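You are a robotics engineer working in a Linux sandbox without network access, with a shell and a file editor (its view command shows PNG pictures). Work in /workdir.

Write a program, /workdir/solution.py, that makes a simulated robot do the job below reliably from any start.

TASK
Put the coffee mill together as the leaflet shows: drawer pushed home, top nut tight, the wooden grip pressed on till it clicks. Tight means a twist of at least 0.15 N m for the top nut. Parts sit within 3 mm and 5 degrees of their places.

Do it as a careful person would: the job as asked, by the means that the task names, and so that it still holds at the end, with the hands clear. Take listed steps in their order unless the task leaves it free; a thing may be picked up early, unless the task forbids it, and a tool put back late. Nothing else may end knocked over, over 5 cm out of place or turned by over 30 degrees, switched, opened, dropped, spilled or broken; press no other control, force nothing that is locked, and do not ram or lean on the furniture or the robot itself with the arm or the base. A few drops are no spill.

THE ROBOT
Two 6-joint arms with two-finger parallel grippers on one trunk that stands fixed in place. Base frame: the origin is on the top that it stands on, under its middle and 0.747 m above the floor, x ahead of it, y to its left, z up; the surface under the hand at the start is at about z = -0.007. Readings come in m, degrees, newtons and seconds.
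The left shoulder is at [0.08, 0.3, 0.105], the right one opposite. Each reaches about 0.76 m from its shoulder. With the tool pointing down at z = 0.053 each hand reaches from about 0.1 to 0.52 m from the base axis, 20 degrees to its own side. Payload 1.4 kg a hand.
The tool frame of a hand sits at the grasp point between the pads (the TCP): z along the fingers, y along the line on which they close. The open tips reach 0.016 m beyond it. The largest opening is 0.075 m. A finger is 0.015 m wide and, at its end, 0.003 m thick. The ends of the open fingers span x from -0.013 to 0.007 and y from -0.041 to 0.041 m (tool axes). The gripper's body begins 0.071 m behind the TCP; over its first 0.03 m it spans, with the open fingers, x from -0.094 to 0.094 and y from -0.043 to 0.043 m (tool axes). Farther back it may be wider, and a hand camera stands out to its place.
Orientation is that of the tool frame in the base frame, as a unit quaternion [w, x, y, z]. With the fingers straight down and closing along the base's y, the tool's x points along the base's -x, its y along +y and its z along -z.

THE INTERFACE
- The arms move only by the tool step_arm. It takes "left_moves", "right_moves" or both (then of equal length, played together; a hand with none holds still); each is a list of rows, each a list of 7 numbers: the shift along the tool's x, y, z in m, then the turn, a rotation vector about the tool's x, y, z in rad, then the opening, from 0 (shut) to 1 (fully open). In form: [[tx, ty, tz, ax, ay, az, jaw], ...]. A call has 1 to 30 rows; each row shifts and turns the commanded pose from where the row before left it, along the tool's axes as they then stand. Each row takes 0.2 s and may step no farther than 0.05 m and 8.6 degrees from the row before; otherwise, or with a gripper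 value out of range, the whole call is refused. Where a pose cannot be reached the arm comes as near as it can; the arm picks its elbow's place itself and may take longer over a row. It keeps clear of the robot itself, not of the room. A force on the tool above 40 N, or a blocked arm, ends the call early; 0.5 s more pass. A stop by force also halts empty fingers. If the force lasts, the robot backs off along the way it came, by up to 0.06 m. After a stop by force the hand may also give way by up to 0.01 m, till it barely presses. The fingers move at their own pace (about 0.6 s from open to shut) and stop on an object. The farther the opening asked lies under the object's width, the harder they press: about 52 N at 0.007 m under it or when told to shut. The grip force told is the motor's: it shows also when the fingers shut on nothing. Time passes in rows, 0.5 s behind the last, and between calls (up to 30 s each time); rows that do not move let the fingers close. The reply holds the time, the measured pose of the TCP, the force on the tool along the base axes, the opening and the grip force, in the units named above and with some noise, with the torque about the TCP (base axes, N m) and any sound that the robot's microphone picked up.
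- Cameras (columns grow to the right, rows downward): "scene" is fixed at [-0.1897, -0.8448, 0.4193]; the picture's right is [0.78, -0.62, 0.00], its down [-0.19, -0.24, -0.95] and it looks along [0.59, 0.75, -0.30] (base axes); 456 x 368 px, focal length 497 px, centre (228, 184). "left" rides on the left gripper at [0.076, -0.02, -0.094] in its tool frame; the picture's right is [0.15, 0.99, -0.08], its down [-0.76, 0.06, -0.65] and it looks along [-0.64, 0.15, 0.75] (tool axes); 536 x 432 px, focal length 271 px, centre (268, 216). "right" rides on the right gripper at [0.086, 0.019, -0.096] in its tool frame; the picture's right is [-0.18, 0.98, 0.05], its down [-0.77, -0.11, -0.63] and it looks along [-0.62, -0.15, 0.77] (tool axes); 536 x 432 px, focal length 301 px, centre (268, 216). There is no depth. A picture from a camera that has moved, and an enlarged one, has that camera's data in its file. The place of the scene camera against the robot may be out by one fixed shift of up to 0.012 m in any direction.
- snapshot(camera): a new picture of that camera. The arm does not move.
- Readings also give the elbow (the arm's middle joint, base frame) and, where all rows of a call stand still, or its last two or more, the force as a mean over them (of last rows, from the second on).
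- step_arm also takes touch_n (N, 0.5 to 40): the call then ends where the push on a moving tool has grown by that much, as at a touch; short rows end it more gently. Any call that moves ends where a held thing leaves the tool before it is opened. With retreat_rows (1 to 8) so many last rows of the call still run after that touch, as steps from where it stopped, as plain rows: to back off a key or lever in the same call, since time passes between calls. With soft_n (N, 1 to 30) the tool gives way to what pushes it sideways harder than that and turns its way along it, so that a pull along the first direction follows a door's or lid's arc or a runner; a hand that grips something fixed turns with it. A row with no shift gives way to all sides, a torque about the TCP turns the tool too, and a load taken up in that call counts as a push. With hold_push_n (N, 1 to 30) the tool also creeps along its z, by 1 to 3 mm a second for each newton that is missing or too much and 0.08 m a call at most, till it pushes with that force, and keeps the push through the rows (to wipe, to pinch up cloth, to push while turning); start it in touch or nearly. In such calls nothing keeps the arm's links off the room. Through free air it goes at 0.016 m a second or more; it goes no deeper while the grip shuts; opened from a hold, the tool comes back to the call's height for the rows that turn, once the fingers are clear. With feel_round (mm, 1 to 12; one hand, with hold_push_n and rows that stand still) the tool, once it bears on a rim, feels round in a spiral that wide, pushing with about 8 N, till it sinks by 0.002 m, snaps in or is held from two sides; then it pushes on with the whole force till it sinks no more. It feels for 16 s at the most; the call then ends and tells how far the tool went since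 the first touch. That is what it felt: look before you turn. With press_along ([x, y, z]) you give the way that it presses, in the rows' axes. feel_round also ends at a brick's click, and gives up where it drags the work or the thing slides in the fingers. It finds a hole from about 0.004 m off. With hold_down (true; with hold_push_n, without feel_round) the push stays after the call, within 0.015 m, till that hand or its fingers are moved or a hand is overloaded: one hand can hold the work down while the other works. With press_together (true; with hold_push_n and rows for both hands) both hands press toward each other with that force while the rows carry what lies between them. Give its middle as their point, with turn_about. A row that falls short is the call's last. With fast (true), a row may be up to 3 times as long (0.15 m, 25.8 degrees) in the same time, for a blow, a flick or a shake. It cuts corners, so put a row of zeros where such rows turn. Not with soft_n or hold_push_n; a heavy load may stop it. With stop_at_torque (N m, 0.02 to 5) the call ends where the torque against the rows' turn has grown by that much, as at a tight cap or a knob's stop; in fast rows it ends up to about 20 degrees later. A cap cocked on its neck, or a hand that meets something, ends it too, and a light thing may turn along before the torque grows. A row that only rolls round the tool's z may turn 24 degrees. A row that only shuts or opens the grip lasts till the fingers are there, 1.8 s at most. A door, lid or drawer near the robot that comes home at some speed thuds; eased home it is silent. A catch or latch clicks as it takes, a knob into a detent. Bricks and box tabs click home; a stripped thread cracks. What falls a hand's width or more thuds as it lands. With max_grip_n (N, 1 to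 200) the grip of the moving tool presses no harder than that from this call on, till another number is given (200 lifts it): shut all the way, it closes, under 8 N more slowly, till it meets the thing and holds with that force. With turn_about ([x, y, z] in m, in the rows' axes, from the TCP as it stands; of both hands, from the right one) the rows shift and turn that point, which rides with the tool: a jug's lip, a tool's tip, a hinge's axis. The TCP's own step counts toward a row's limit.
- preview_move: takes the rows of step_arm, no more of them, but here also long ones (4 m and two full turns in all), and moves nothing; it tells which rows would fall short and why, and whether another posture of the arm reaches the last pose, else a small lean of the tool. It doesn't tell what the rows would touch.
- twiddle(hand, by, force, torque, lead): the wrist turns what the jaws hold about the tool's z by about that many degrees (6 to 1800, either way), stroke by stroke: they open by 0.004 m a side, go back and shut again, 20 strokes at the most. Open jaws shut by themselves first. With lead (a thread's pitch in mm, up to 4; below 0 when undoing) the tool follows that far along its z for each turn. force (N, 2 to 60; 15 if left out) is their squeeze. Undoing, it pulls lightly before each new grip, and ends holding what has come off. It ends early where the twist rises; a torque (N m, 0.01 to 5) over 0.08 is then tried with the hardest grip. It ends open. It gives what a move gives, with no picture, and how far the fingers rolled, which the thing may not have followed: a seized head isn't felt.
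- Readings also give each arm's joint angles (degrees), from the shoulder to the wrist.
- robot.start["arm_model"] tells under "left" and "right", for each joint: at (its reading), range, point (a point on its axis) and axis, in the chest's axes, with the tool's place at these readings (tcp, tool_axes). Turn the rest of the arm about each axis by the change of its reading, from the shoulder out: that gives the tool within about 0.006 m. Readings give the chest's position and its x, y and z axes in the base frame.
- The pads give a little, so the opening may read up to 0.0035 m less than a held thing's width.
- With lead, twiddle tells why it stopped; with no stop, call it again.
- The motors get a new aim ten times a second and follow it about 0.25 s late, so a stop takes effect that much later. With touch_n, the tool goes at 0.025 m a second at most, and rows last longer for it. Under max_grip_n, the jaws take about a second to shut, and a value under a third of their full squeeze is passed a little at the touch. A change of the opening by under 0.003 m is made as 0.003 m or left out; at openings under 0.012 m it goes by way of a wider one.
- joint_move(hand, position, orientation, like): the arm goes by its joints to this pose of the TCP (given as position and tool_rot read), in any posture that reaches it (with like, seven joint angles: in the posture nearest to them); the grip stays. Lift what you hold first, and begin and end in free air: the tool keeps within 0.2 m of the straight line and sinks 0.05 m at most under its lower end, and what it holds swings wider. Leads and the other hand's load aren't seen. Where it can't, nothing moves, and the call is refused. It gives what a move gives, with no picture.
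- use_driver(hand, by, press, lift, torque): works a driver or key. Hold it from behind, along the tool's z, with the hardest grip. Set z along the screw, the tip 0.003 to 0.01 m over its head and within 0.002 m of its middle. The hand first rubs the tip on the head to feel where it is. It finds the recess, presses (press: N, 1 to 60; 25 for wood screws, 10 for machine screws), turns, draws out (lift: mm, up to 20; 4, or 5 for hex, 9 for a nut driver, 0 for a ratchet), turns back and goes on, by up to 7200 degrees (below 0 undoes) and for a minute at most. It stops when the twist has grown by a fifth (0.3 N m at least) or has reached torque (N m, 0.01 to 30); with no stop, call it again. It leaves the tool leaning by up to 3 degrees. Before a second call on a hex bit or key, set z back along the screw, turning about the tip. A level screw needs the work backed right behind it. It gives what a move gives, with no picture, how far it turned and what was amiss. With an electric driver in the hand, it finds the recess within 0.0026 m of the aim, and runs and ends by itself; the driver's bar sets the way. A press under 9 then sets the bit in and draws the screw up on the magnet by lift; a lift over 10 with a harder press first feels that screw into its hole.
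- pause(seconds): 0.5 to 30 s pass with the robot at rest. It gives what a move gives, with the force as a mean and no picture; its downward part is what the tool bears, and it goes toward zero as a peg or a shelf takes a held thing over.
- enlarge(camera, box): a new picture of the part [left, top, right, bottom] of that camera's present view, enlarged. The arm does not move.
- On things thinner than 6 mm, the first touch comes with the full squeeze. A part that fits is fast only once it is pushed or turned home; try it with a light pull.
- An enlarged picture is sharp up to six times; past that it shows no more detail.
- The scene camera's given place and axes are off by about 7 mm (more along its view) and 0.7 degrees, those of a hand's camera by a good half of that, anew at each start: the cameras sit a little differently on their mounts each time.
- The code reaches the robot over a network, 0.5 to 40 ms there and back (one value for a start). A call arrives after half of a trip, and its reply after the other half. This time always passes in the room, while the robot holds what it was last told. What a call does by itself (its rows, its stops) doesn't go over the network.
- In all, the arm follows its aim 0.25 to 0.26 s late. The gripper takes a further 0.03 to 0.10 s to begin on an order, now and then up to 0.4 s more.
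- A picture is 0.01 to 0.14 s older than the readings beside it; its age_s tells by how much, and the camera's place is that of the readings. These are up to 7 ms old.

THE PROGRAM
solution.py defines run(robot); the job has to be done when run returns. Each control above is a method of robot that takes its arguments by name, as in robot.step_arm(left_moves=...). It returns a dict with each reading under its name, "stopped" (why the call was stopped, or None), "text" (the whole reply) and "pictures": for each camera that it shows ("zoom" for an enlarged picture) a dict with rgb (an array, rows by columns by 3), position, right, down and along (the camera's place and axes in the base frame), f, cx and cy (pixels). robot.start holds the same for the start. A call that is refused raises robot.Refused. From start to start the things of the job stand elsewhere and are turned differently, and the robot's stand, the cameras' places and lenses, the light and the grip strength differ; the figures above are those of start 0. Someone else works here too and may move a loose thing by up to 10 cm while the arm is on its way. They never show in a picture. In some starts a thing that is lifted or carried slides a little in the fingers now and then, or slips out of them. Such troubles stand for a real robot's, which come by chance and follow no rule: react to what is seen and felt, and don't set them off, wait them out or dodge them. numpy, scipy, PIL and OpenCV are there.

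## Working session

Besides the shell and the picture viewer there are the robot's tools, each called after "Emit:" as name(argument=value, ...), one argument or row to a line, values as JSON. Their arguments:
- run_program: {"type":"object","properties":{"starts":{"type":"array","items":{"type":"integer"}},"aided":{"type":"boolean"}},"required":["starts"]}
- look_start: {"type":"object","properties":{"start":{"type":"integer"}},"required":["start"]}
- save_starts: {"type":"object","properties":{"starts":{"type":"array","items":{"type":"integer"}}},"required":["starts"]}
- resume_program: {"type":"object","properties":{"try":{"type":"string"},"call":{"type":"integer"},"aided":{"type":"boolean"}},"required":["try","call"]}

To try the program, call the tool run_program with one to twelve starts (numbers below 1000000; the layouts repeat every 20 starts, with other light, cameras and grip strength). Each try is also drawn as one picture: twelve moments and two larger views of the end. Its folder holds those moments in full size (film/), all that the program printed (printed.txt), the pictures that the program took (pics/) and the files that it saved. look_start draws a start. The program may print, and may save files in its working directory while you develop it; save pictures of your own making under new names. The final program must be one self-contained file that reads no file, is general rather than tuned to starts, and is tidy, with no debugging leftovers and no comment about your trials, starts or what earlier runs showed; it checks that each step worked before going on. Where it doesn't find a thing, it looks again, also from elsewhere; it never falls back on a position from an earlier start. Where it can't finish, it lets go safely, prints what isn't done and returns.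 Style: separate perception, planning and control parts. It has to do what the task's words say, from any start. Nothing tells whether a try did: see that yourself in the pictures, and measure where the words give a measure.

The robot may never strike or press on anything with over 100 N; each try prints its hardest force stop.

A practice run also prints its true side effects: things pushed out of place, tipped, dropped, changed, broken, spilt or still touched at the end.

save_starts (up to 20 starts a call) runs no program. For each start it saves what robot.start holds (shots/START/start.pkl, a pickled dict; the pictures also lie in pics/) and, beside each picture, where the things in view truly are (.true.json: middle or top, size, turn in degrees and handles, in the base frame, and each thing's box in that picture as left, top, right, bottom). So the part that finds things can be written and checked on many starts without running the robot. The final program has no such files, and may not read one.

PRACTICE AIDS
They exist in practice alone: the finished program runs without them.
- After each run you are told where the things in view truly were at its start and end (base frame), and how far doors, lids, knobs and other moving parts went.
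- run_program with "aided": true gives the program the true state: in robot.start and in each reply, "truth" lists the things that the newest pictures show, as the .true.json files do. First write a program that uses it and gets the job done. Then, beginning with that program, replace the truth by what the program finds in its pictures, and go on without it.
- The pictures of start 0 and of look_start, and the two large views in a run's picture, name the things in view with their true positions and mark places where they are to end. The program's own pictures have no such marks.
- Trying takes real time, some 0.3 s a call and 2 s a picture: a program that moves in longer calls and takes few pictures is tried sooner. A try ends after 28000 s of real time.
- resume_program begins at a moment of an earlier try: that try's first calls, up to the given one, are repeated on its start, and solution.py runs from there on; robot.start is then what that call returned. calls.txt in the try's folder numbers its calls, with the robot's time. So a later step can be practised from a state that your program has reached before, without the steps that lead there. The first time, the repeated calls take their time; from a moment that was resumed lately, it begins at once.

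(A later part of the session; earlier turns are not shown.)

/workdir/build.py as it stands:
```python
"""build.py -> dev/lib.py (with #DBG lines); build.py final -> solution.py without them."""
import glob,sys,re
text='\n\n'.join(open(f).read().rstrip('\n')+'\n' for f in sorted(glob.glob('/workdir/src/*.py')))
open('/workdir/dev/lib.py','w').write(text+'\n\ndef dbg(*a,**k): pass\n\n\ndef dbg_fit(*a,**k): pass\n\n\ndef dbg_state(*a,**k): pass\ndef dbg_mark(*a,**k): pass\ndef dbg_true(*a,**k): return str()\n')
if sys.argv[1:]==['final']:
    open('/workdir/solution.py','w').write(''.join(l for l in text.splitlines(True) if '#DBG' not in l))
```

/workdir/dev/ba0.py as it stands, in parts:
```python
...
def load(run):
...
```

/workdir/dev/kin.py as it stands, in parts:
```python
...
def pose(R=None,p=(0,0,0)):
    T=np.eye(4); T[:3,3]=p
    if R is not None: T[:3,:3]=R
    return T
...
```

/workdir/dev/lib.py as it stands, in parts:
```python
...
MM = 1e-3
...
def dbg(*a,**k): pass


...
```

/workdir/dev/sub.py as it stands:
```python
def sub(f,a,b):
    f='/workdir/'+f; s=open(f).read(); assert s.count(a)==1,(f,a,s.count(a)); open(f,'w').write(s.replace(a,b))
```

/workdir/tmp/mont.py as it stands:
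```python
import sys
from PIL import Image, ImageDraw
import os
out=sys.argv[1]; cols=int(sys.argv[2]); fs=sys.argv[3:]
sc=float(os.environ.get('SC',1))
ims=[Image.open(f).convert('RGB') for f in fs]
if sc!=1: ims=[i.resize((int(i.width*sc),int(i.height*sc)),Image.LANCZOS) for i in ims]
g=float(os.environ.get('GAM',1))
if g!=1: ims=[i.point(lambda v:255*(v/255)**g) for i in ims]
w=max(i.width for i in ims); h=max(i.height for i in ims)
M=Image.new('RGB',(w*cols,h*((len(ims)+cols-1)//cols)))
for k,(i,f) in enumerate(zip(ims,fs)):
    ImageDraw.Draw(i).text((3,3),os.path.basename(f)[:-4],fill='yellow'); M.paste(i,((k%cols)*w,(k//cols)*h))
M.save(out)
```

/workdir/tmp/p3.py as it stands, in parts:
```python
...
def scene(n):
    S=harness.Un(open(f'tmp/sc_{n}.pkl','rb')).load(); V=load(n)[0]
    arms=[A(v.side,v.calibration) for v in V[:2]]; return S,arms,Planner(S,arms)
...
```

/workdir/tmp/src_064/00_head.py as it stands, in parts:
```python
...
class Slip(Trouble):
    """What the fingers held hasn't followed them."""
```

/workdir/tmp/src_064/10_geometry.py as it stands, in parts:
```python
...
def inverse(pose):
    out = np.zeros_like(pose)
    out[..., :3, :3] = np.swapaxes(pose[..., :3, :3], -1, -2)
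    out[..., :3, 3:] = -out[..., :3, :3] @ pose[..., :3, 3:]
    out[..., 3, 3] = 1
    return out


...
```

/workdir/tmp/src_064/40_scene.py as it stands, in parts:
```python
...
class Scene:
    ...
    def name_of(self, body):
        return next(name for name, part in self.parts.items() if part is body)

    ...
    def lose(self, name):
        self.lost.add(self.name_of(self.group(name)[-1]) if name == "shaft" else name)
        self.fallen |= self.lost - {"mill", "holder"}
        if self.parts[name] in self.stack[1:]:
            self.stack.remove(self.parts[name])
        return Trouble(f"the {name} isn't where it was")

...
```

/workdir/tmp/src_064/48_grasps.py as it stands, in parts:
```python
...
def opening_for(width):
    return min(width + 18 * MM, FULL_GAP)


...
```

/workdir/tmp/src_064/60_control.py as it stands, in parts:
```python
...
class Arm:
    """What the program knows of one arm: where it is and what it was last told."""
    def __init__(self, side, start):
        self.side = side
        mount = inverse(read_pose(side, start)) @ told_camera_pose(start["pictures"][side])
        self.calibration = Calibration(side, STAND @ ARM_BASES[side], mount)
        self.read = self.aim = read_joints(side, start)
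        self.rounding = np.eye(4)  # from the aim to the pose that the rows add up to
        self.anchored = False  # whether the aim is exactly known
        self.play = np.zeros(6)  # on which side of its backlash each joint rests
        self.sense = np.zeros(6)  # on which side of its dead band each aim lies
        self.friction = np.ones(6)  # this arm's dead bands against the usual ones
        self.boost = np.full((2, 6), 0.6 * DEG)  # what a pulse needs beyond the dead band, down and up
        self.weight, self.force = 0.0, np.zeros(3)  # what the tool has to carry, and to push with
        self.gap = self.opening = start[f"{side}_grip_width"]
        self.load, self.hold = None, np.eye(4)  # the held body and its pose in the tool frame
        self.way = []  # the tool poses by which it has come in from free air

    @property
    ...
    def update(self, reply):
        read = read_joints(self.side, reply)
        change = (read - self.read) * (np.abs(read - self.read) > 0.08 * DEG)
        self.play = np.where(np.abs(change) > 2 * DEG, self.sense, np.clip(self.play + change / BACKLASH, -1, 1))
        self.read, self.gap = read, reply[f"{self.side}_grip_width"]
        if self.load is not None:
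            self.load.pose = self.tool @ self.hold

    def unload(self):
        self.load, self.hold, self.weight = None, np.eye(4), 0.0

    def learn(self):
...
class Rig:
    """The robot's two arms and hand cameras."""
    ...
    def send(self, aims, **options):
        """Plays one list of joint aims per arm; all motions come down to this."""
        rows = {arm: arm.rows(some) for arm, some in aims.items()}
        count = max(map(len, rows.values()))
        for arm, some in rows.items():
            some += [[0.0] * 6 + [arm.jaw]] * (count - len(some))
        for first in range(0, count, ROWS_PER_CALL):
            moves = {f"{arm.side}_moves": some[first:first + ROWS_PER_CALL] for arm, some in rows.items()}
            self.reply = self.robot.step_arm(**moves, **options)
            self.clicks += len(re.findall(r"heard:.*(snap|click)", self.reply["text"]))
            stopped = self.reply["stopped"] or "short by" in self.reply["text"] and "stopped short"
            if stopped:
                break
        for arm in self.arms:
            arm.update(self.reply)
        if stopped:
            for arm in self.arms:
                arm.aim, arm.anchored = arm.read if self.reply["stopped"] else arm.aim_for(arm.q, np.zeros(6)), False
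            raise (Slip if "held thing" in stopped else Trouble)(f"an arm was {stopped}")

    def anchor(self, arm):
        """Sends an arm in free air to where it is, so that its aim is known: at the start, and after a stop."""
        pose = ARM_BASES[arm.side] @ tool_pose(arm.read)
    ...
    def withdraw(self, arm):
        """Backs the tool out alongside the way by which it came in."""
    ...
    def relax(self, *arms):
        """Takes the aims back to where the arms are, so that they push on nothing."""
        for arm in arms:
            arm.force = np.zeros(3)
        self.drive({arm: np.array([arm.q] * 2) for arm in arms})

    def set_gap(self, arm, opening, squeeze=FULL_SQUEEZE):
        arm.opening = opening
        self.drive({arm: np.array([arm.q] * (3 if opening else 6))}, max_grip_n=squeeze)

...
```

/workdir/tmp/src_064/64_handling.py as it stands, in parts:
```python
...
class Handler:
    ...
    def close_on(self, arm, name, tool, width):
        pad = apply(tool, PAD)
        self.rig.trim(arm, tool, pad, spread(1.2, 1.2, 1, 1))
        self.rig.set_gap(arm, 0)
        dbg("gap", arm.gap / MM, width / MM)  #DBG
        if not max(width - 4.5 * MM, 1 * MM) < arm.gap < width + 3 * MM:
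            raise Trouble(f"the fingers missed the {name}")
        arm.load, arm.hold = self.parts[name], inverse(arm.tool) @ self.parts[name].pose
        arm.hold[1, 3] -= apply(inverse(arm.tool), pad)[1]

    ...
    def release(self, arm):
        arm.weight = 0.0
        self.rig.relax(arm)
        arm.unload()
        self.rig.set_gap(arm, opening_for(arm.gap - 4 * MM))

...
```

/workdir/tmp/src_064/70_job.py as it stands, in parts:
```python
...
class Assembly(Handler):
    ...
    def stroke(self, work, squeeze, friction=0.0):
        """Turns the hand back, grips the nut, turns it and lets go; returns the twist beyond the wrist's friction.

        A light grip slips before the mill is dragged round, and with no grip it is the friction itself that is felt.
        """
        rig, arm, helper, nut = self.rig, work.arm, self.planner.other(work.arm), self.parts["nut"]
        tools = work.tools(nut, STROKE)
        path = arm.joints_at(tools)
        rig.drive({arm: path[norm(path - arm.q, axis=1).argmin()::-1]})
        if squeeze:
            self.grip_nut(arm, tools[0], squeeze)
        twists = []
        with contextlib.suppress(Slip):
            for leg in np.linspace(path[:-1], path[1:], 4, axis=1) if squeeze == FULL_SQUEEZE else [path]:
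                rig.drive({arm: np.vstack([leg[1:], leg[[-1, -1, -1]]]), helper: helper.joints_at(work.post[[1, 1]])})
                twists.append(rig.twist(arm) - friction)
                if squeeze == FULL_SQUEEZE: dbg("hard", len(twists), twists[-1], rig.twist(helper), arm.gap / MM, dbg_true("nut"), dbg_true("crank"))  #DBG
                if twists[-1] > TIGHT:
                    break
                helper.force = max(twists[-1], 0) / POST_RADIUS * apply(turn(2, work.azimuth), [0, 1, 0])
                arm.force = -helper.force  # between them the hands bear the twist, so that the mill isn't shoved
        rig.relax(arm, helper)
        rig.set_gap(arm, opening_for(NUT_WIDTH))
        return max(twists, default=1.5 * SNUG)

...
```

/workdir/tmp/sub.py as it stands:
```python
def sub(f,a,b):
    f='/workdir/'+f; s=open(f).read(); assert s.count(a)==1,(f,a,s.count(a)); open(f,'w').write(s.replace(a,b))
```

Emit:
resume_program(
  try="064_start156",
  call=330,
  aided=true,
)

```text
start 156: the program ran to its end; ended at 451 s after 2 calls; force stops 0; side effects: cm ring is still touched; picture: runs/067_start156/film.png
truly, at the start (base frame, m): mill body middle [0.365, 0.199, 0.047], turned 83.0 degrees; mill drawer middle [0.188, 0.179, 0.013], turned 0.0 degrees; burr shaft middle [0.406, 0.034, 0.072], turned -75.0 degrees; ring burr middle [0.328, 0.019, 0.006], turned -151.0 degrees; copper hopper middle [0.211, 0.361, 0.026], turned -69.0 degrees; hopper lid middle [0.369, 0.324, 0.007], turned -161.0 degrees; thrust collar middle [0.382, -0.123, 0.001], turned -64.0 degrees; crank middle [0.351, -0.225, 0.009], turned 172.0 degrees; top nut middle [0.204, 0.082, 0.005], turned -16.0 degrees; crank grip middle [0.314, -0.102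, 0.008], turned -81.0 degrees; scrap tray middle [0.451, -0.458, 0.014], turned -125.0 degrees; tube cap middle [0.389, 0.495, 0.004], turned -80.0 degrees; burr holder middle [0.406, 0.034, 0.008], turned -80.0 degrees; leaflet middle [0.575, 0.068, 0.119], turned -86.0 degrees; tube cap middle [0.244, 0.594, 0.004], turned -110.0 degrees; tube cap middle [0.191, 0.568, 0.004], turned -117.0 degrees
truly, at the end (base frame, m): mill body middle [0.252, -0.046, 0.047], turned 165.0 degrees; mill drawer middle [0.257, -0.033, 0.025], turned 165.0 degrees; burr shaft middle [0.252, -0.045, 0.126], turned -102.0 degrees; ring burr middle [0.253, -0.044, 0.109], turned 165.0 degrees; copper hopper middle [0.211, 0.361, 0.026], turned -69.0 degrees; hopper lid middle [0.369, 0.324, 0.007], turned -161.0 degrees; thrust collar middle [0.382, -0.123, 0.001], turned -64.0 degrees; crank middle [0.351, -0.225, 0.009], turned 172.0 degrees; top nut middle [0.204, 0.082, 0.005], turned -16.0 degrees; crank grip middle [0.238, -0.18, 0.008], turned 38.0 degrees; burr holder middle [0.407, 0.034, 0.008], turned -80.0 degrees; leaflet middle [0.575, 0.068, 0.119], turned -86.0 degrees; scrap tray middle [0.451, -0.458, 0.014], turned -125.0 degrees
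{'stopped': None, 't': 450.5, 'left_position': [0.2552, -0.0398, 0.1378], 'left_tool_rot': [-0.008, 0.991, 0.004, 0.13], 'left_ft_force': [1.3, -6.2, 1.2], 'left_wrist_torque': [0.02, 0.1, -0.05], 'left_grip_width': 0.0396, 'left_gripper_force': 51.7, 'left_joint angles': [72.3, 18.3, 0.0, 84.2, 73.8, 104.6, -107.6], 'left_elbow': [0.0912, 0.2019, 0.356], "left joints allow a turn about the tool's z of": [10.0, -230.0]}
t: 450.5
left_position: [0.2552, -0.0398, 0.1378]
left_tool_rot: [-0.008, 0.991, 0.004, 0.13]
left_ft_force: [1.3, -6.2, 1.2]
left_wrist_torque: [0.02, 0.1, -0.05]
left_grip_width: 0.0396
left_gripper_force: 51.7
left_joint angles: [72.3, 18.3, 0.0, 84.2, 73.8, 104.6, -107.6]
left_elbow: [0.0912, 0.2019, 0.356]
right_position: [0.2543, -0.1546, 0.1173]
right_tool_rot: [0.14, -0.225, 0.887, 0.379]

[('mill body', None), ('burr shaft', None), ('ring burr', None), ('burr holder', None)]
```

```bash
cd /workdir && cat dev/harness.py; cat dev/t.py; cat st
```

```text
"""dev only: logging, overlays, checkpoints"""
import sys,os,pickle,time,traceback,copy,glob
import lib,draw,aid
from lib import *
np.set_printoptions(precision=1,suppress=True,linewidth=200)
P=None; LOG=None
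class Proxy:
    def __init__(s,robot,n=0): s.r=robot; s.n=n; s.start=robot.start; s.Refused=robot.Refused; s.truth={}; s.t=0; s.last=robot.start; s.note(robot.start)
    def note(s,r):
        s.t=r.get('t',s.t)
        for t in r.get('truth',[]):
            o=s.truth.get(t['name'])
            if o and LOG and t['name'] in aid.NAMES.values() and o['foot_top_z'][0]<.012 and abs(t['foot_top_z'][0]-o['foot_top_z'][0])<.0015 and abs(t['foot_top_z'][0]-s.truth.get('mill body',t)['foot_top_z'][0])<.002 and norm(np.subtract(t['centre'],o['centre']))>.012: dbg('MOVED',t['name'],o['centre'],t['centre'],o['yaw'],t['yaw'])
            elif o and LOG and t['name'] in aid.NAMES.values() and t['name'] not in BUSY and o['foot_top_z'][0]<.012 and (norm(np.subtract(t['centre'],o['centre']))>.0025 or abs(wrap(t['yaw']-o['yaw'],360))>4): dbg('NUDGED',t['name'],'%.0fmm %.0fdeg'%(norm(np.subtract(t['centre'],o['centre']))/MM,wrap(t['yaw']-o['yaw'],360)))
            s.truth[t['name'] if t['name'] not in('tube cap','leaflet') else (t['name'],*np.round(t['centre'],2))]=t
    def __getattr__(s,name):
        if name.startswith('__'): raise AttributeError(name)
        def f(**k):
            s.n+=1
            r=getattr(s.r,name)(**k); s.note(r); s.last=r
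            odd=[l for l in r['text'].split('\n') if l.strip() and not l.startswith(('t:','left_','right_','chest','truth','left joints allow','right joints allow','stops so far','force stops'))]
            if name not in('snapshot','enlarge') and odd and odd!=['Done.']: dbg('TEXT',' | '.join(odd)[:400],level=2)
            return r
        return f
NFIT=[0]; KEEP=os.environ.get('KEEP',1)
def fmt(x): return '%.2f'%x if isinstance(x,(float,np.floating)) else str(x)
BUSY=[]
def dbg(*a,level=1):
    if a[0]=='take': BUSY[:]=[aid.NAMES[a[1]]]
    line='%d %.0fs '%(P.n,P.t)+' '.join(map(fmt,a))
    LOG.write(line+'\n'); LOG.flush()
    if level<1: print(line)
def dbg_state(rig,paths):
    for arm,p in paths.items():
        r=rig.reply; T=arm.tool
        dbg('  ',arm.side[0],'at',T[:3,3]/MM,'miss',(T[:3,3]-arm.pose_at(p[-1])[:3,3])/MM,'dq',(arm.q-p[-1])/DEG,''.join('-0+'[int(s)+1] for s in arm.sense),'F',np.array(r[arm.side+'_ft_force']),'gap %.1f'%(arm.gap/MM),level=3)
def name_of(b): return next((n for n,s in SHAPES.items() if s is b.shape),'x')
def dbg_fit(fit):
    NFIT[0]+=1; tag='f%04d_%d_%s'%(P.n,NFIT[0],'_'.join(name_of(b) for b in fit.bodies[:2]))
    dbg('fit',tag,' '.join('%s %.2f'%(name_of(b),fit.support(b)) for b in fit.bodies),'|',*[(fit.state*fit.spread)[6*k:6*k+6]/[MM,MM,MM,DEG,DEG,DEG] for k in range(min(4,len(fit.freedoms)))],level=2)
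    if len(fit.views)<=5:
        cv2.imwrite(tag+'.jpg',draw.pack([draw.overlay(fit,v) for v in fit.views],1700)[...,::-1],[cv2.IMWRITE_JPEG_QUALITY,90])
class Pk(pickle.Pickler):
    def persistent_id(s,o):
        if isinstance(o,Proxy): return 'robot'
        if isinstance(o,Shape): return next((n for n,x in SHAPES.items() if x is o),None)
class Un(pickle.Unpickler):
    def persistent_load(s,i): return P if i=='robot' else SHAPES[i]
def _vs(self): return {**self.__dict__,'cache':{}}
lib.View.__getstate__=_vs
def dbg_mark(job,name):
    if not isinstance(name,str):
        job.volume=name; Pk(open('vol_%04d.pkl'%P.n,'wb')).dump((job,P.truth,{})); del job.volume; return
    dbg('MARK',name,level=1); job.count=getattr(job,'count',-1)+1 if job.title==name else 0; job.title=name
    Pk(open('ck_%04d.pkl'%P.n,'wb')).dump((job,P.truth,{k:v for k,v in P.start.items()}))
def rel(name,ref='mill'):
    """true pose of a part against the mill, from the truth (mm, deg)"""
    if not P.truth: return ''
    t,m=P.truth[aid.NAMES[name]],P.truth[aid.NAMES[ref]]; M=aid.truth_body(ref,m,m['size'][2]/.103)
    return 'TRUE %s c=%s yaw %.0f tilt %.0f z %s'%(name,apply(inverse(M.pose),t['centre'])/MM,wrap(t['yaw']-m['yaw'],360),t.get('tilt',0),(np.array(t['foot_top_z'])-m['foot_top_z'][0])/MM)
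def begin(robot,resume=None):
    global P,LOG
    P=Proxy(robot,resume[1] if resume else 0); LOG=open('log.txt','w')
    lib.dbg,lib.dbg_fit,lib.dbg_state,lib.dbg_mark,lib.dbg_true=dbg,dbg_fit,dbg_state,dbg_mark,rel
    if not hasattr(lib,'_patched'): draw.patch(lib); lib._patched=1
    if resume:
        job,P.truth,P.start=Un(open(glob.glob('/workdir/runs/%03d*/ck_%04d.pkl'%resume if isinstance(resume[0],int) else '/workdir/runs/%s/ck_%04d.pkl'%resume)[0],'rb')).load()
        return P,job
    return P,None
import harness as H, lib, traceback, time
from lib import *
from harness import dbg,dbg_mark,rel
def start(robot,resume=None): return H.begin(robot,resume)
def dropper(drops):
    enter=Handler.enter
    def f(s,arm,way,opening=0):
        name=s.scene.name_of(arm.load) if arm.load is not None else None
        if name not in drops: return enter(s,arm,way,opening)
        share=drops.pop(name); route=s.planner.route(arm,arm.joints_at(way[0]))
        path=np.vstack([paced(a,b,.9) for a,b in itertools.pairwise([arm.q,*route])]); k=int(share*len(path)); path=path[:k+3]
        rows=arm.rows(arm.aims_along(path))
        for r in rows[-4:]: r[6]=min(1,(arm.gap+.012)/.075)
        for i in range(0,len(rows),30): s.rig.reply=s.rig.robot.step_arm(**{arm.side+'_moves':rows[i:i+30]})
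        arm.update(s.rig.reply); dbg('TEXT dropped',name,arm.load.pose[:3,3]/MM); s.rig.set_gap(arm,0)
        raise Trouble('dropped')
    Handler.enter=f
def full(robot,resume=None,until=None,attempts=None,drops=None):
    if isinstance(drops,str):
        rnd=np.random.default_rng(int(abs(np.sum(robot.start['left_position'])*1e4+np.sum(robot.start['right_tool_rot'])*1e6)))
        drops={n:rnd.uniform(.15,.7) for n in drops.split()}
    if drops: dropper(dict(drops))
    if isinstance(resume,list):
        from ld import load
        def off(r):
            j=load(*r)[0]; return sum(norm(a.read-read_joints(a.side,robot.start)) for a in j.arms)
        resume=min(resume,key=off)
    P,job=H.begin(robot,resume); t0=time.time()
    if attempts: lib.ATTEMPTS=attempts
    try:
        if job is None: job=Assembly(P); job.survey(); job.title=job.steps()[0][0]
        for a in job.arms: a.anchored=getattr(a,'anchored',False)
        job.planner.whim=0; job.doubted=set(); job.scene.fallen=getattr(job.scene,'fallen',job.scene.lost-{'mill','holder'})
        steps=job.steps(); k=[s[0] for s in steps].index(job.title)
        if resume and job.count: job.recover()
        for s in steps[k:]:
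            if until and until in s[0]: job.title=s[0]; dbg_mark(job,s[0]); return
            job.attempt(*s)
        job.finish(); print('DONE')
    except Trouble as e: print('GAVE UP',job.title,e)
    except Exception: print(traceback.format_exc()[-900:])
    finally: print(P.n,'calls %.0fs'%(time.time()-t0))
#!/bin/bash
# st "ARGS": dev stub
cat > /workdir/solution.py <<EOF
import sys; sys.path.insert(0,'/workdir/dev')
from t import *
def run(robot): full(robot,$1)
EOF
```

View /workdir/runs/064_start156/film/06_561s.png

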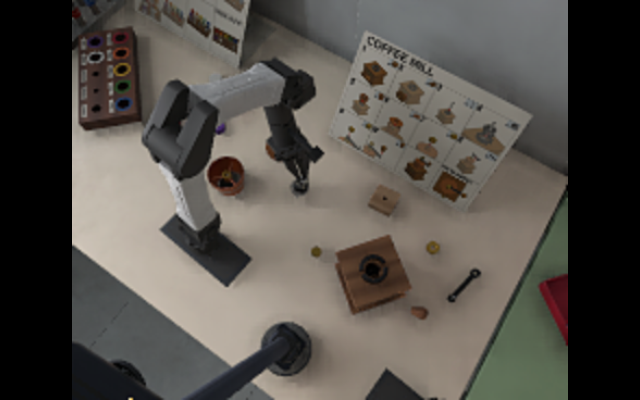

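```bash
cd /workdir && awk '$2>230 && $2<480' runs/064_start160/calls.txt | awk '{printf "%s:%s:%s ", $1,$2,substr($4,1,2)}'; echo; ls runs/064_start160/pics | grep png | sort -n | awk -F_ '$1>170 && $1<360 {printf "%s ", $0}' | sed 's/.png//g; s/zoom/z/g'
```

```text
187:232.6:st 188:238.4:st 189:238.5:sn 190:241.2:st 191:241.2:sn 192:246.4:st 193:246.4:sn 194:253.0:st 195:255.9:st 196:260.9:st 197:260.9:en 198:260.9:en 199:266.6:st 200:266.6:en 201:266.6:en 202:269.8:st 203:270.9:st 204:270.9:en 205:271.0:en 206:271.1:sn 207:271.2:sn 208:272.2:st 209:273.8:st 210:273.8:en 211:273.8:en 212:274.8:st 213:275.8:st 214:276.7:st 215:277.6:st 216:278.5:st 217:279.5:st 218:280.4:st 219:281.3:st 220:282.2:st 221:283.2:st 222:284.1:st 223:285.0:st 224:286.7:st 225:287.9:st 226:287.9:en 227:287.9:en 228:293.1:st 229:293.1:en 230:293.2:en 231:295.5:st 232:295.5:en 233:295.5:en 234:296.7:st 235:296.7:en 236:296.7:en 237:297.9:st 238:298.8:st 239:299.7:st 240:300.6:st 241:301.6:st 242:302.5:st 243:303.4:st 244:304.4:st 245:304.4:en 246:304.4:en 247:306.3:st 248:306.3:en 249:306.4:en 250:309.1:st 251:309.1:en 252:309.1:en 253:310.5:st 254:310.5:en 255:310.6:en 256:311.7:st 257:314.1:st 258:315.6:st 259:316.5:st 260:320.3:st 261:325.8:st 262:325.8:en 263:325.8:en 264:327.2:st 265:328.5:st 266:329.4:st 267:330.5:st 268:331.9:st 269:331.9:en 270:331.9:en 271:337.4:st 272:337.4:en 273:338.5:st 274:339.6:st 275:339.6:en 276:339.6:en 277:339.7:sn 278:339.8:sn 279:341.4:st 280:341.4:en 281:341.4:en 282:342.5:st 283:343.4:st 284:344.3:st 285:346.3:st 286:347.6:st 287:347.6:en 288:347.6:en 289:354.2:st 290:354.2:en 291:354.2:en 292:356.5:st 293:356.5:en 294:356.5:en 295:357.6:st 296:357.6:en 297:357.6:en 298:358.8:st 299:359.7:st 300:360.8:st 301:361.7:st 302:362.7:st 303:363.6:st 304:364.5:st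 305:365.4:st 306:365.4:en 307:365.5:en 308:367.4:st 309:367.4:en 310:367.4:en 311:370.2:st 312:370.2:en 313:370.2:en 314:371.4:st 315:372.5:st 316:374.9:st 317:376.4:st 318:381.6:st 319:381.6:en 320:381.6:en 321:383.1:st 322:384.3:st 323:384.3:en 324:384.3:en 325:385.8:st 326:386.7:st 327:390.3:st 328:391.4:st 329:392.3:st 330:393.9:st 331:395.0:st 332:397.1:st 333:397.1:en 334:397.1:en 335:399.8:st 336:399.8:en 337:404.5:st 338:405.6:st 339:405.6:en 340:405.6:en 341:405.7:sn 342:405.8:sn 343:406.9:st 344:409.5:st 345:409.5:en 346:409.5:en 347:410.5:st 348:411.4:st 349:413.1:st 350:415.3:st 351:415.3:en 352:415.3:en 353:421.6:st 354:421.6:en 355:421.6:en 356:422.8:st 357:423.7:st 358:423.7:en 359:423.7:en 360:425.6:st 361:426.5:st 362:426.6:en 363:426.6:en 364:427.7:st 365:428.6:st 366:429.6:st 367:430.5:st 368:431.8:st 369:433.1:st 370:433.1:en 371:433.2:en 372:434.3:st 373:435.2:st 374:436.6:st 375:436.6:en 376:436.6:en 377:465.2:st 378:472.1:st 379:475.7:st 380:475.7:en 381:475.7:en 382:479.4:st 
176_z 177_z 179_z 182_z 183_z 184_left 185_right 189_z 190_z 194_z 195_z 206_left 208_left 210_left 214_right 216_right 218_right 223_z 224_z 227_z 228_z 231_z 232_z 233_left 234_right 237_z 238_z 254_z 255_z 257_z 258_z 260_z 261_z 264_z 265_z 274_z 275_z 277_z 278_z 280_z 281_z 283_z 284_z 292_z 293_z 300_z 301_z 303_z 306_z 307_z 308_left 309_right 311_z 312_z 318_z 319_z 322_z 323_z 325_z 326_z 328_z 329_z 338_z 339_z 341_z 342_z 344_z 345_z 352_z 353_z 356_z 357_z 
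```

```bash
cd /workdir && P=runs/064_start160/pics; SC=0.62 python3 tmp/mont.py tmp/m.png 4 $(ls $P | grep png | sort -n | awk -F_ -v p=$P '$1>=264 && $1<=301 {print p"/"$0}' | head -16)
```

```text
(no output)
```

View /workdir/tmp/m.png

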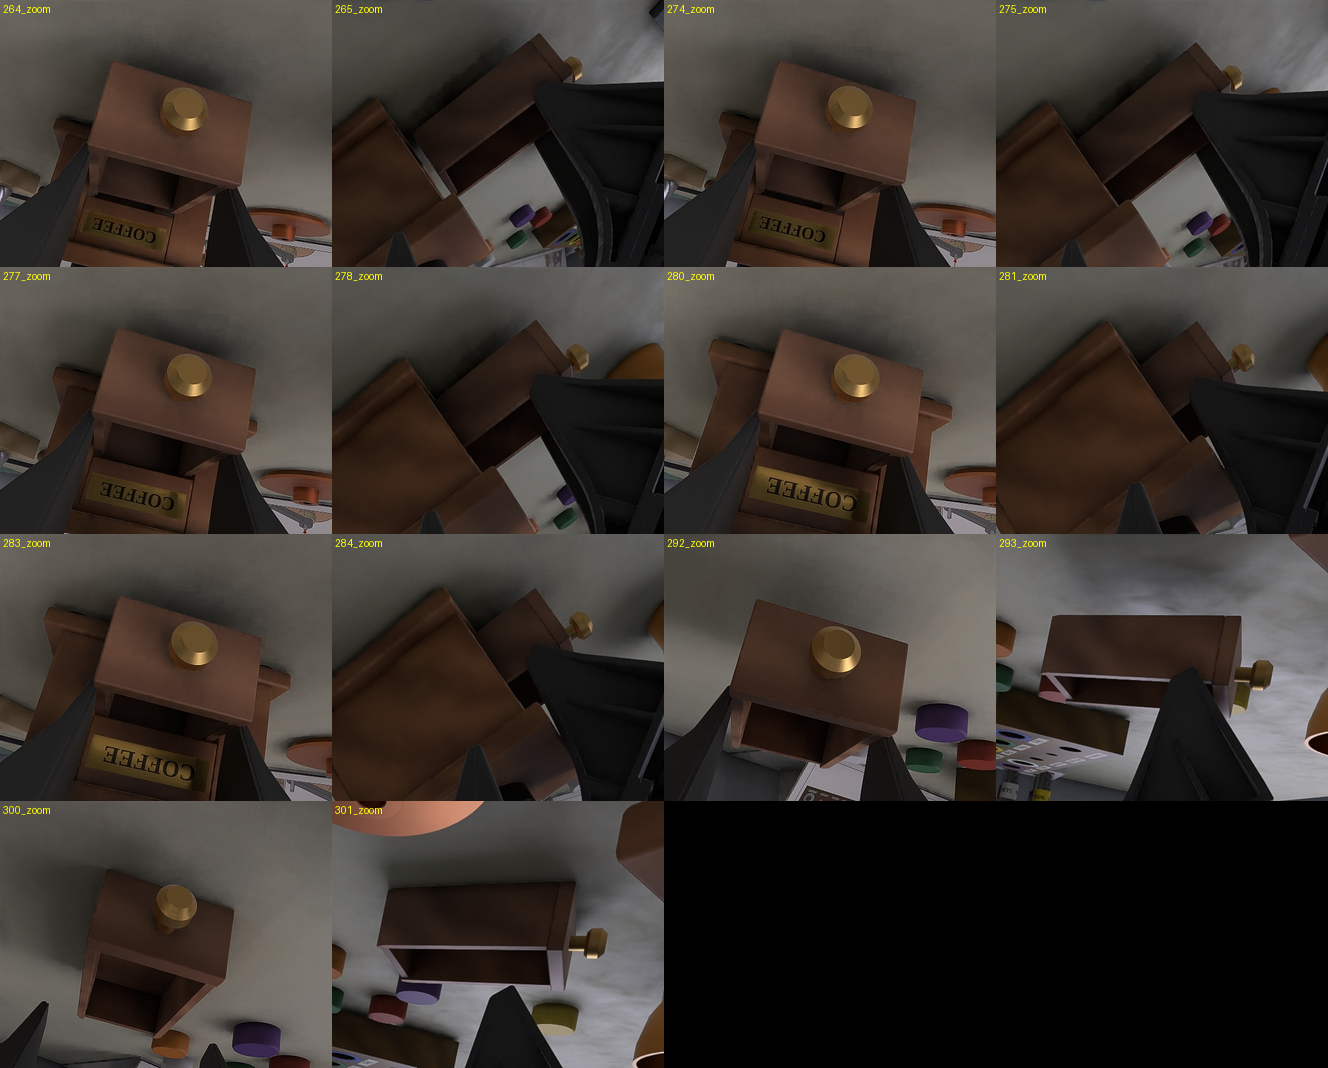

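```bash
cd /workdir && cat > tmp/gaps.py <<'E'
import glob,re,collections
res=collections.defaultdict(list)
for f in sorted(glob.glob('runs/0[56]*/log.txt')):
    L=open(f).read().split('\n'); name=None; g0=None
    for l in L:
        w=l.split()
        if len(w)<4: continue
        if w[2]=='take': name,side=w[3],w[4][0]; g0=None
        elif w[2]=='gap' and name: g0=float(w[3]); wd=float(w[4]); gs=[]; res[name,round(wd/5)*5].append((g0,gs,f))
        elif 'TROUBLE' in l or 'held thing' in l or 'dropped' in l: g0=None
        elif g0 and w[2]==side and w[3]=='at':
            g=float(w[-1])
            if g>g0+5: g0=None
            else: gs.append(g)
for k,v in sorted(res.items()):
    v=[x for x in v if x[1]]
    if v: print(k,len(v),'g0 %.1f..%.1f'%(min(x[0] for x in v),max(x[0] for x in v)),'least ratios',[(round(min(x[1])/x[0],2),x[2][5:17]) for x in sorted(v,key=lambda x:min(x[1])/x[0])[:3]])
E
python3 tmp/gaps.py; grep -l "held thing" runs/*/log.txt | wc -l; for f in $(grep -l "TROUBLE.*held thing" runs/0[456]*/log.txt); do awk -v f=$f '$3=="take"{n=$4; s=substr($5,1,1); c=0} $3=="gap"{c0=$1; t0=$2} /TROUBLE.*held thing/{print f, n, "calls since grasp", $1-c0, "t", $2-t0, last} $3==s && $4=="at"{last=$5" "$6" "$7" "$8}' $f; done
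```

```text
('collar', 25) 3 g0 25.7..26.6 least ratios [(0.98, '062_start151'), (1.0, '060_start142'), (1.0, '061_start145')]
('collar', 30) 20 g0 26.2..28.1 least ratios [(0.99, '060_start143'), (0.99, '061_start148'), (1.0, '054_start132')]
('crank', 5) 1 g0 4.4..4.4 least ratios [(1.0, '062_start155')]
('crank', 20) 27 g0 17.4..18.9 least ratios [(0.98, '051_start129'), (0.98, '060_start140'), (0.98, '060_start143')]
('drawer', 5) 6 g0 3.7..3.9 least ratios [(0.95, '051_start125'), (1.0, '054_start131'), (1.0, '054_start134')]
('drawer', 55) 42 g0 54.8..57.3 least ratios [(0.99, '054_start131'), (1.0, '051_start125'), (1.0, '051_start126')]
('drawer', 60) 11 g0 57.4..58.5 least ratios [(1.0, '051_start129'), (1.0, '051_start129'), (1.0, '054_start132')]
('grip', 25) 26 g0 24.0..25.9 least ratios [(1.0, '051_start125'), (1.0, '051_start127'), (1.0, '051_start127')]
('hopper', 0) 24 g0 2.6..4.0 least ratios [(0.72, '062_start152'), (0.74, '060_start140'), (0.76, '061_start148')]
('lid', 20) 4 g0 20.8..21.4 least ratios [(0.99, '062_start151'), (0.99, '061_start145'), (1.0, '060_start142')]
('lid', 25) 23 g0 21.1..22.6 least ratios [(0.99, '061_start148'), (0.99, '062_start153'), (1.0, '062_start154')]
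('mill', 55) 6 g0 56.4..57.5 least ratios [(1.0, '051_start125'), (1.0, '054_start131'), (1.0, '054_start131')]
('mill', 60) 23 g0 56.9..60.7 least ratios [(1.0, '051_start126'), (1.0, '051_start127'), (1.0, '051_start128')]
('nut', 25) 33 g0 21.8..25.2 least ratios [(0.98, '060_start143'), (0.99, '062_start151'), (0.99, '062_start154')]
('ring', 40) 34 g0 38.0..41.4 least ratios [(0.98, '051_start127'), (0.99, '051_start125'), (0.99, '051_start127')]
('ring', 45) 2 g0 40.8..41.1 least ratios [(1.0, '051_start129'), (1.0, '061_start149')]
('shaft', 10) 31 g0 8.3..9.0 least ratios [(0.98, '061_start145'), (1.0, '051_start125'), (1.0, '051_start126')]
18
runs/041_start107/log.txt drawer calls since grasp 1 t 2 [160.9 178.5 36.7] miss
runs/041_start108/log.txt drawer calls since grasp 1 t 2 [222. 26.2 36.6] miss
runs/041_start111/log.txt drawer calls since grasp 3 t 4 [191.7 249.8 68.1] miss
runs/041_start112/log.txt ring calls since grasp 3 t 6 [ 358. -384.3 61.7]
runs/043_start114/log.txt nut calls since grasp 175 t 353 [264.8 87. 183.3] miss
runs/043_start114/log.txt nut calls since grasp 221 t 444 [285.1 13. 209.5] miss
runs/043_start114/log.txt nut calls since grasp 266 t 527 [277.3 85.7 183.4] miss
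runs/043_start116/log.txt nut calls since grasp 264 t 479 [253.6 -44.5 213.8] miss
runs/043_start116/log.txt nut calls since grasp 308 t 570 [260.9 31.1 186.8] miss
runs/043_start116/log.txt nut calls since grasp 468 t 853 [255.9 -43.5 213.6] miss
runs/043_start116/log.txt nut calls since grasp 514 t 937 [259.6 33.4 187.3] miss
runs/043_start116/log.txt nut calls since grasp 560 t 1025 [254.6 -44. 212.9] miss
runs/043_start116/log.txt nut calls since grasp 690 t 1253 [259.8 31.7 188.4] miss
runs/051_start125/log.txt ring calls since grasp 1 t 2 [ 257.2 -258.6 34.1]
runs/051_start126/log.txt nut calls since grasp 4 t 5 [ 196.4 -220.4 51.6]
runs/051_start127/log.txt ring calls since grasp 105 t 131 [259. 24.9 242.2] miss
runs/054_start131/log.txt mill calls since grasp 4 t 6 [433.4 26.4 144.1] miss
runs/054_start131/log.txt ring calls since grasp 1 t 1 [ 349.7 -357.4 33.8]
runs/060_start140/log.txt ring calls since grasp 1 t 2 [142.6 -80.8 33.1] miss
runs/060_start141/log.txt collar calls since grasp 3 t 3 [ 20.7 -116.8 48.5]
runs/060_start143/log.txt shaft calls since grasp 1 t 3 [ 407.8 -119.5 116.3]
runs/061_start146/log.txt drawer calls since grasp 4 t 6 [165.2 165.7 66.5] miss
runs/062_start153/log.txt drawer calls since grasp 1 t 2 [205.1 128.8 33.7] miss
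```

```bash
cd /workdir && cat > tmp/e1.py <<'E'
from sub import sub
sub('src/60_control.py','''        self.load, self.hold = None, np.eye(4)  # the held body and its pose in the tool frame
''','''        self.load, self.hold = None, np.eye(4)  # the held body and its pose in the tool frame
        self.girth = 0.0  # the fingers' gap when they took it
''')
sub('src/60_control.py','''    def unload(self):
        self.load, self.hold, self.weight = None, np.eye(4), 0.0
''','''    def has_slipped(self):
        """Whether the fingers have lost their load, and shut on nothing or on something thinner, like the shaft."""
        return self.load is not None and self.gap < 0.55 * self.girth

    def unload(self):
        self.load, self.hold, self.girth, self.weight = None, np.eye(4), 0.0, 0.0
''')
sub('src/60_control.py','''            raise (Slip if "held thing" in stopped else Trouble)(f"an arm was {stopped}")
''','''            raise (Slip if "held thing" in stopped else Trouble)(f"an arm was {stopped}")
        if any(arm.has_slipped() for arm in self.arms):
            raise Slip("a part has slipped out of the fingers")
''')
sub('src/64_handling.py','''        arm.load, arm.hold = self.parts[name], inverse(arm.tool) @ self.parts[name].pose
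''','''        arm.load, arm.hold, arm.girth = self.parts[name], inverse(arm.tool) @ self.parts[name].pose, arm.gap
''')
sub('src/64_handling.py','''        for arm in self.arms:
            self.rig.relax(arm)
            if arm.load is not None and arm.gap < 1 * MM:
                self.scene.lose(self.scene.name_of(arm.load))
                arm.unload()
            if arm.load is None and arm.gap > arm.opening + 2 * MM:
                self.release(arm)
            self.rig.withdraw(arm)
''','''        with contextlib.suppress(Slip):
            self.rig.relax(*self.arms)
        for arm in sorted(self.arms, key=Arm.has_slipped, reverse=True):
            width = max(arm.gap, arm.girth)
            if arm.has_slipped():
                self.scene.lose(self.scene.name_of(arm.load))
                arm.unload()
            if arm.load is None and arm.gap > arm.opening + 1 * MM:
                self.rig.set_gap(arm, opening_for(width - 4 * MM))
            self.rig.withdraw(arm)
''')
sub('dev/t.py','''        for a in job.arms: a.anchored=getattr(a,'anchored',False)
''','''        for a in job.arms: a.anchored=getattr(a,'anchored',False); a.girth=getattr(a,'girth',a.gap*(a.load is not None))
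''')
sub('dev/t.py','''def full(robot,resume=None,until=None,attempts=None,drops=None):
''','''def late_dropper(late):
    """lets a part go once, when it is over the mill and under some height (mm)"""
    drive=Rig.drive
    def f(s,paths,**o):
        drive(s,paths,**o)
        for arm in paths:
            name=H.name_of(arm.load) if arm.load is not None else None
            if name in late and len(arm.way)>1 and (arm.way[-1]@arm.hold)[2,3]>.05 and (arm.way[0]@arm.hold)[2,3]>.11 and arm.load.pose[2,3]<late[name]*MM*arm.load.scale:
                late.pop(name); k=arm.side+'_moves'
                s.reply=s.robot.step_arm(**{k:[[0]*6+[min(1,(arm.gap+.008)/.075)]]*3+[[0]*7]*5})
                arm.update(s.reply); dbg('TEXT dropped',name,arm.load.pose[:3,3]/MM,arm.gap/MM)
    Rig.drive=f
def full(robot,resume=None,until=None,attempts=None,drops=None,late=None):
    if late: late_dropper(dict(late))
''')
E
./py tmp/e1.py && python3 build.py && grep -h MARK runs/062_start15[1-4]/log.txt | grep -E "ring|shaft" ; grep -h " at \[" runs/062_start15*/log.txt | awk '{g=$NF; if (g<2.5) c[g]++} END {for (k in c) print k, c[k]}' | sort -n
```

```text
192 245s MARK put the shaft on
234 283s MARK put the ring on
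243 299s MARK put the ring on
262 311s MARK put the shaft on
299 346s MARK put the ring on
266 386s MARK put the shaft on
306 422s MARK put the ring on
192 233s MARK put the shaft on
232 273s MARK put the ring on
0.0 1254
```

```bash
cd /workdir && cat > tmp/e1.py <<'E'
from sub import sub
sub('src/64_handling.py','arm.gap > arm.opening + 1 * MM','arm.gap > arm.opening + 2 * MM')
E
./py tmp/e1.py && python3 build.py && ./st "attempts=9,late={'ring':175,'hopper':130,'lid':178,'collar':190,'crank':194,'grip':200}"
```

```text
(no output)
```

Emit:
run_program(
  starts=[161,162,163],
  aided=true,
)

```text
start 161: the program ran to its end; ended at 1608 s after 1057 calls; force stops 0; side effects: none; picture: runs/068_start161/film.png
truly, at the start (base frame, m): mill body middle [0.352, -0.072, 0.045], turned -78.0 degrees; mill drawer middle [0.251, 0.114, 0.011], turned -87.0 degrees; burr shaft middle [0.389, -0.215, 0.069], turned 3.0 degrees; ring burr middle [0.106, -0.149, 0.004], turned -110.0 degrees; copper hopper middle [0.337, 0.21, 0.024], turned -70.0 degrees; hopper lid middle [0.413, 0.081, 0.005], turned 14.0 degrees; thrust collar middle [0.005, -0.119, -0.001], turned -20.0 degrees; crank middle [0.236, -0.159, 0.007], turned -72.0 degrees; crank grip middle [0.185, 0.004, 0.006], turned 96.0 degrees; tube cap middle [0.388, 0.284, 0.002], turned -71.0 degrees; tube cap middle [0.33, 0.313, 0.002], turned -128.0 degrees; tube cap middle [0.467, 0.314, 0.002], turned -84.0 degrees; burr holder middle [0.389, -0.215, 0.006], turned -116.0 degrees; tube cap middle [0.391, 0.402, 0.002], turned -96.0 degrees; tube cap middle [0.323, 0.422, 0.002], turned -99.0 degrees; tube cap middle [0.227, 0.343, 0.002], turned -107.0 degrees
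truly, at the end (base frame, m): mill body middle [0.275, -0.017, 0.045], turned -120.0 degrees; mill drawer middle [0.263, -0.011, 0.022], turned -120.0 degrees; copper hopper middle [0.275, -0.016, 0.113], turned -130.0 degrees; hopper lid middle [0.275, -0.015, 0.149], turned -10.0 degrees; thrust collar middle [0.275, -0.016, 0.165], turned -132.0 degrees; crank middle [0.255, -0.051, 0.184], turned -120.0 degrees; tube cap middle [0.227, 0.343, 0.002], turned -107.0 degrees; tube cap middle [0.33, 0.313, 0.002], turned -128.0 degrees; tube cap middle [0.323, 0.422, 0.002], turned -99.0 degrees; tube cap middle [0.205, 0.427, 0.002], turned -52.0 degrees; tube cap middle [0.388, 0.284, 0.002], turned -71.0 degrees; tube cap middle [0.391, 0.402, 0.002], turned -96.0 degrees; burr holder middle [0.392, -0.213, 0.006], turned -116.0 degrees; tube cap middle [0.467, 0.314, 0.002], turned -84.0 degrees; dose stand middle [0.308, 0.637, 0.017], turned -99.0 degrees; leaflet middle [0.56, -0.083, 0.123], turned -96.0 degrees
To put the drawer in: the grip has shifted.
To put the drawer in: the drawer isn't where it was.
To put the ring on: a part has slipped out of the fingers.
To put the hopper on: a part has slipped out of the fingers.
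To put the lid on: a part has slipped out of the fingers.
To put the lid on: an arm was stopped short.
To put the grip on: the grip doesn't show in the hand as it should.
To put the grip on: the grip doesn't show in the hand as it should.
To put the grip on: the grip doesn't show in the hand as it should.
DONE
1057 calls 2858s

start 162: the program ran to its end; ended at 1567 s after 1008 calls; force stops 0; side effects: none; picture: runs/068_start162/film.png
truly, at the start (base frame, m): mill body middle [0.383, -0.052, 0.042], turned -95.0 degrees; mill drawer middle [0.258, 0.168, 0.009], turned 95.0 degrees; burr shaft middle [0.476, -0.204, 0.066], turned 147.0 degrees; ring burr middle [0.55, -0.306, 0.002], turned 27.0 degrees; copper hopper middle [0.493, 0.301, 0.022], turned -176.0 degrees; hopper lid middle [0.397, 0.146, 0.003], turned -41.0 degrees; thrust collar middle [0.246, 0.09, -0.003], turned 84.0 degrees; crank middle [0.284, -0.327, 0.006], turned -64.0 degrees; top nut middle [0.293, -0.246, 0.001], turned -157.0 degrees; crank grip middle [0.333, -0.174, 0.004], turned -64.0 degrees; tube cap middle [0.401, 0.367, 0.001], turned -77.0 degrees; burr holder middle [0.476, -0.204, 0.004], turned -100.0 degrees; tube cap middle [0.471, 0.397, 0.001], turned -96.0 degrees; tube cap middle [0.285, 0.416, 0.001], turned -58.0 degrees; tube cap middle [0.51, 0.445, 0.001], turned -71.0 degrees; tube cap middle [0.443, 0.48, 0.001], turned -129.0 degrees
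truly, at the end (base frame, m): mill body middle [0.292, -0.013, 0.042], turned -60.0 degrees; mill drawer middle [0.281, -0.02, 0.02], turned -61.0 degrees; copper hopper middle [0.292, -0.013, 0.109], turned 63.0 degrees; hopper lid middle [0.292, -0.013, 0.144], turned -115.0 degrees; crank grip middle [0.331, -0.082, 0.19], turned -28.0 degrees; tube cap middle [0.285, 0.416, 0.001], turned -58.0 degrees; tube cap middle [0.401, 0.367, 0.001], turned -77.0 degrees; tube cap middle [0.471, 0.397, 0.001], turned -96.0 degrees; tube cap middle [0.319, 0.529, 0.001], turned -131.0 degrees; tube cap middle [0.381, 0.518, 0.001], turned -125.0 degrees; tube cap middle [0.443, 0.48, 0.001], turned -129.0 degrees; burr holder middle [0.478, -0.203, 0.004], turned -100.0 degrees; tube cap middle [0.51, 0.445, 0.001], turned -71.0 degrees; scrap tray middle [0.397, -0.58, 0.01], turned -102.0 degrees
To put the ring on: an arm was stopped in row 18 (right hand): the held thing left the tool; the commanded pose is now the measured one.
To put the ring on: a part has slipped out of the fingers.
To put the hopper on: the hopper isn't where it was.
To put the hopper on: a part has slipped out of the fingers.
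To put the lid on: a part has slipped out of the fingers.
To put the crank on: a part has slipped out of the fingers.
DONE
1008 calls 2508s

start 163: the program ran to its end; ended at 1848 s after 1283 calls; force stops 0; side effects: none; picture: runs/068_start163/film.png
truly, at the start (base frame, m): mill body middle [0.396, 0.009, 0.045], turned -122.0 degrees; mill drawer middle [0.409, 0.199, 0.011], turned -109.0 degrees; burr shaft middle [0.416, -0.127, 0.07], turned -121.0 degrees; ring burr middle [0.238, -0.173, 0.003], turned -74.0 degrees; copper hopper middle [0.24, 0.298, 0.024], turned -49.0 degrees; hopper lid middle [0.311, -0.119, 0.004], turned -61.0 degrees; crank middle [0.331, -0.317, 0.007], turned -80.0 degrees; top nut middle [0.4, -0.249, 0.002], turned -21.0 degrees; crank grip middle [0.356, -0.211, 0.005], turned -1.0 degrees; tube cap middle [0.434, 0.398, 0.001], turned -106.0 degrees; tube cap middle [0.365, 0.416, 0.001], turned -57.0 degrees; burr holder middle [0.416, -0.127, 0.005], turned -75.0 degrees; tube cap middle [0.347, 0.475, 0.001], turned -62.0 degrees; tube cap middle [0.397, 0.509, 0.001], turned -91.0 degrees; tube cap middle [0.485, 0.522, 0.001], turned -75.0 degrees; tube cap middle [0.245, 0.498, 0.001], turned -148.0 degrees
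truly, at the end (base frame, m): mill body middle [0.302, -0.002, 0.045], turned -120.0 degrees; mill drawer middle [0.29, 0.004, 0.022], turned -120.0 degrees; copper hopper middle [0.302, -0.002, 0.115], turned -42.0 degrees; hopper lid middle [0.303, -0.003, 0.151], turned 76.0 degrees; thrust collar middle [0.303, -0.003, 0.168], turned 63.0 degrees; crank middle [0.281, -0.037, 0.187], turned -121.0 degrees; top nut middle [0.302, -0.003, 0.194], turned 19.0 degrees; crank grip middle [0.26, -0.073, 0.2], turned 112.0 degrees; tube cap middle [0.365, 0.416, 0.001], turned -57.0 degrees; tube cap middle [0.434, 0.398, 0.001], turned -106.0 degrees; tube cap middle [0.347, 0.475, 0.001], turned -62.0 degrees; tube cap middle [0.397, 0.509, 0.001], turned -91.0 degrees; burr holder middle [0.414, -0.128, 0.005], turned -75.0 degrees; tube cap middle [0.485, 0.522, 0.001], turned -75.0 degrees; scrap tray middle [0.371, -0.621, 0.012], turned -117.0 degrees
To put the shaft on: the shaft doesn't show in the hand as it should.
To put the shaft on: the shaft doesn't show in the hand as it should.
To put the shaft on: the shaft doesn't show in the hand as it should.
To put the shaft on: the shaft has shifted.
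To put the ring on: a part has slipped out of the fingers.
To put the hopper on: a part has slipped out of the fingers.
To put the lid on: a part has slipped out of the fingers.
To put the nut on: an arm was stopped in row 7 (right hand): the held thing left the tool; the commanded pose is now the measured one.
To put the grip on: the grip doesn't show in the hand as it should.
DONE
1283 calls 2837s
```

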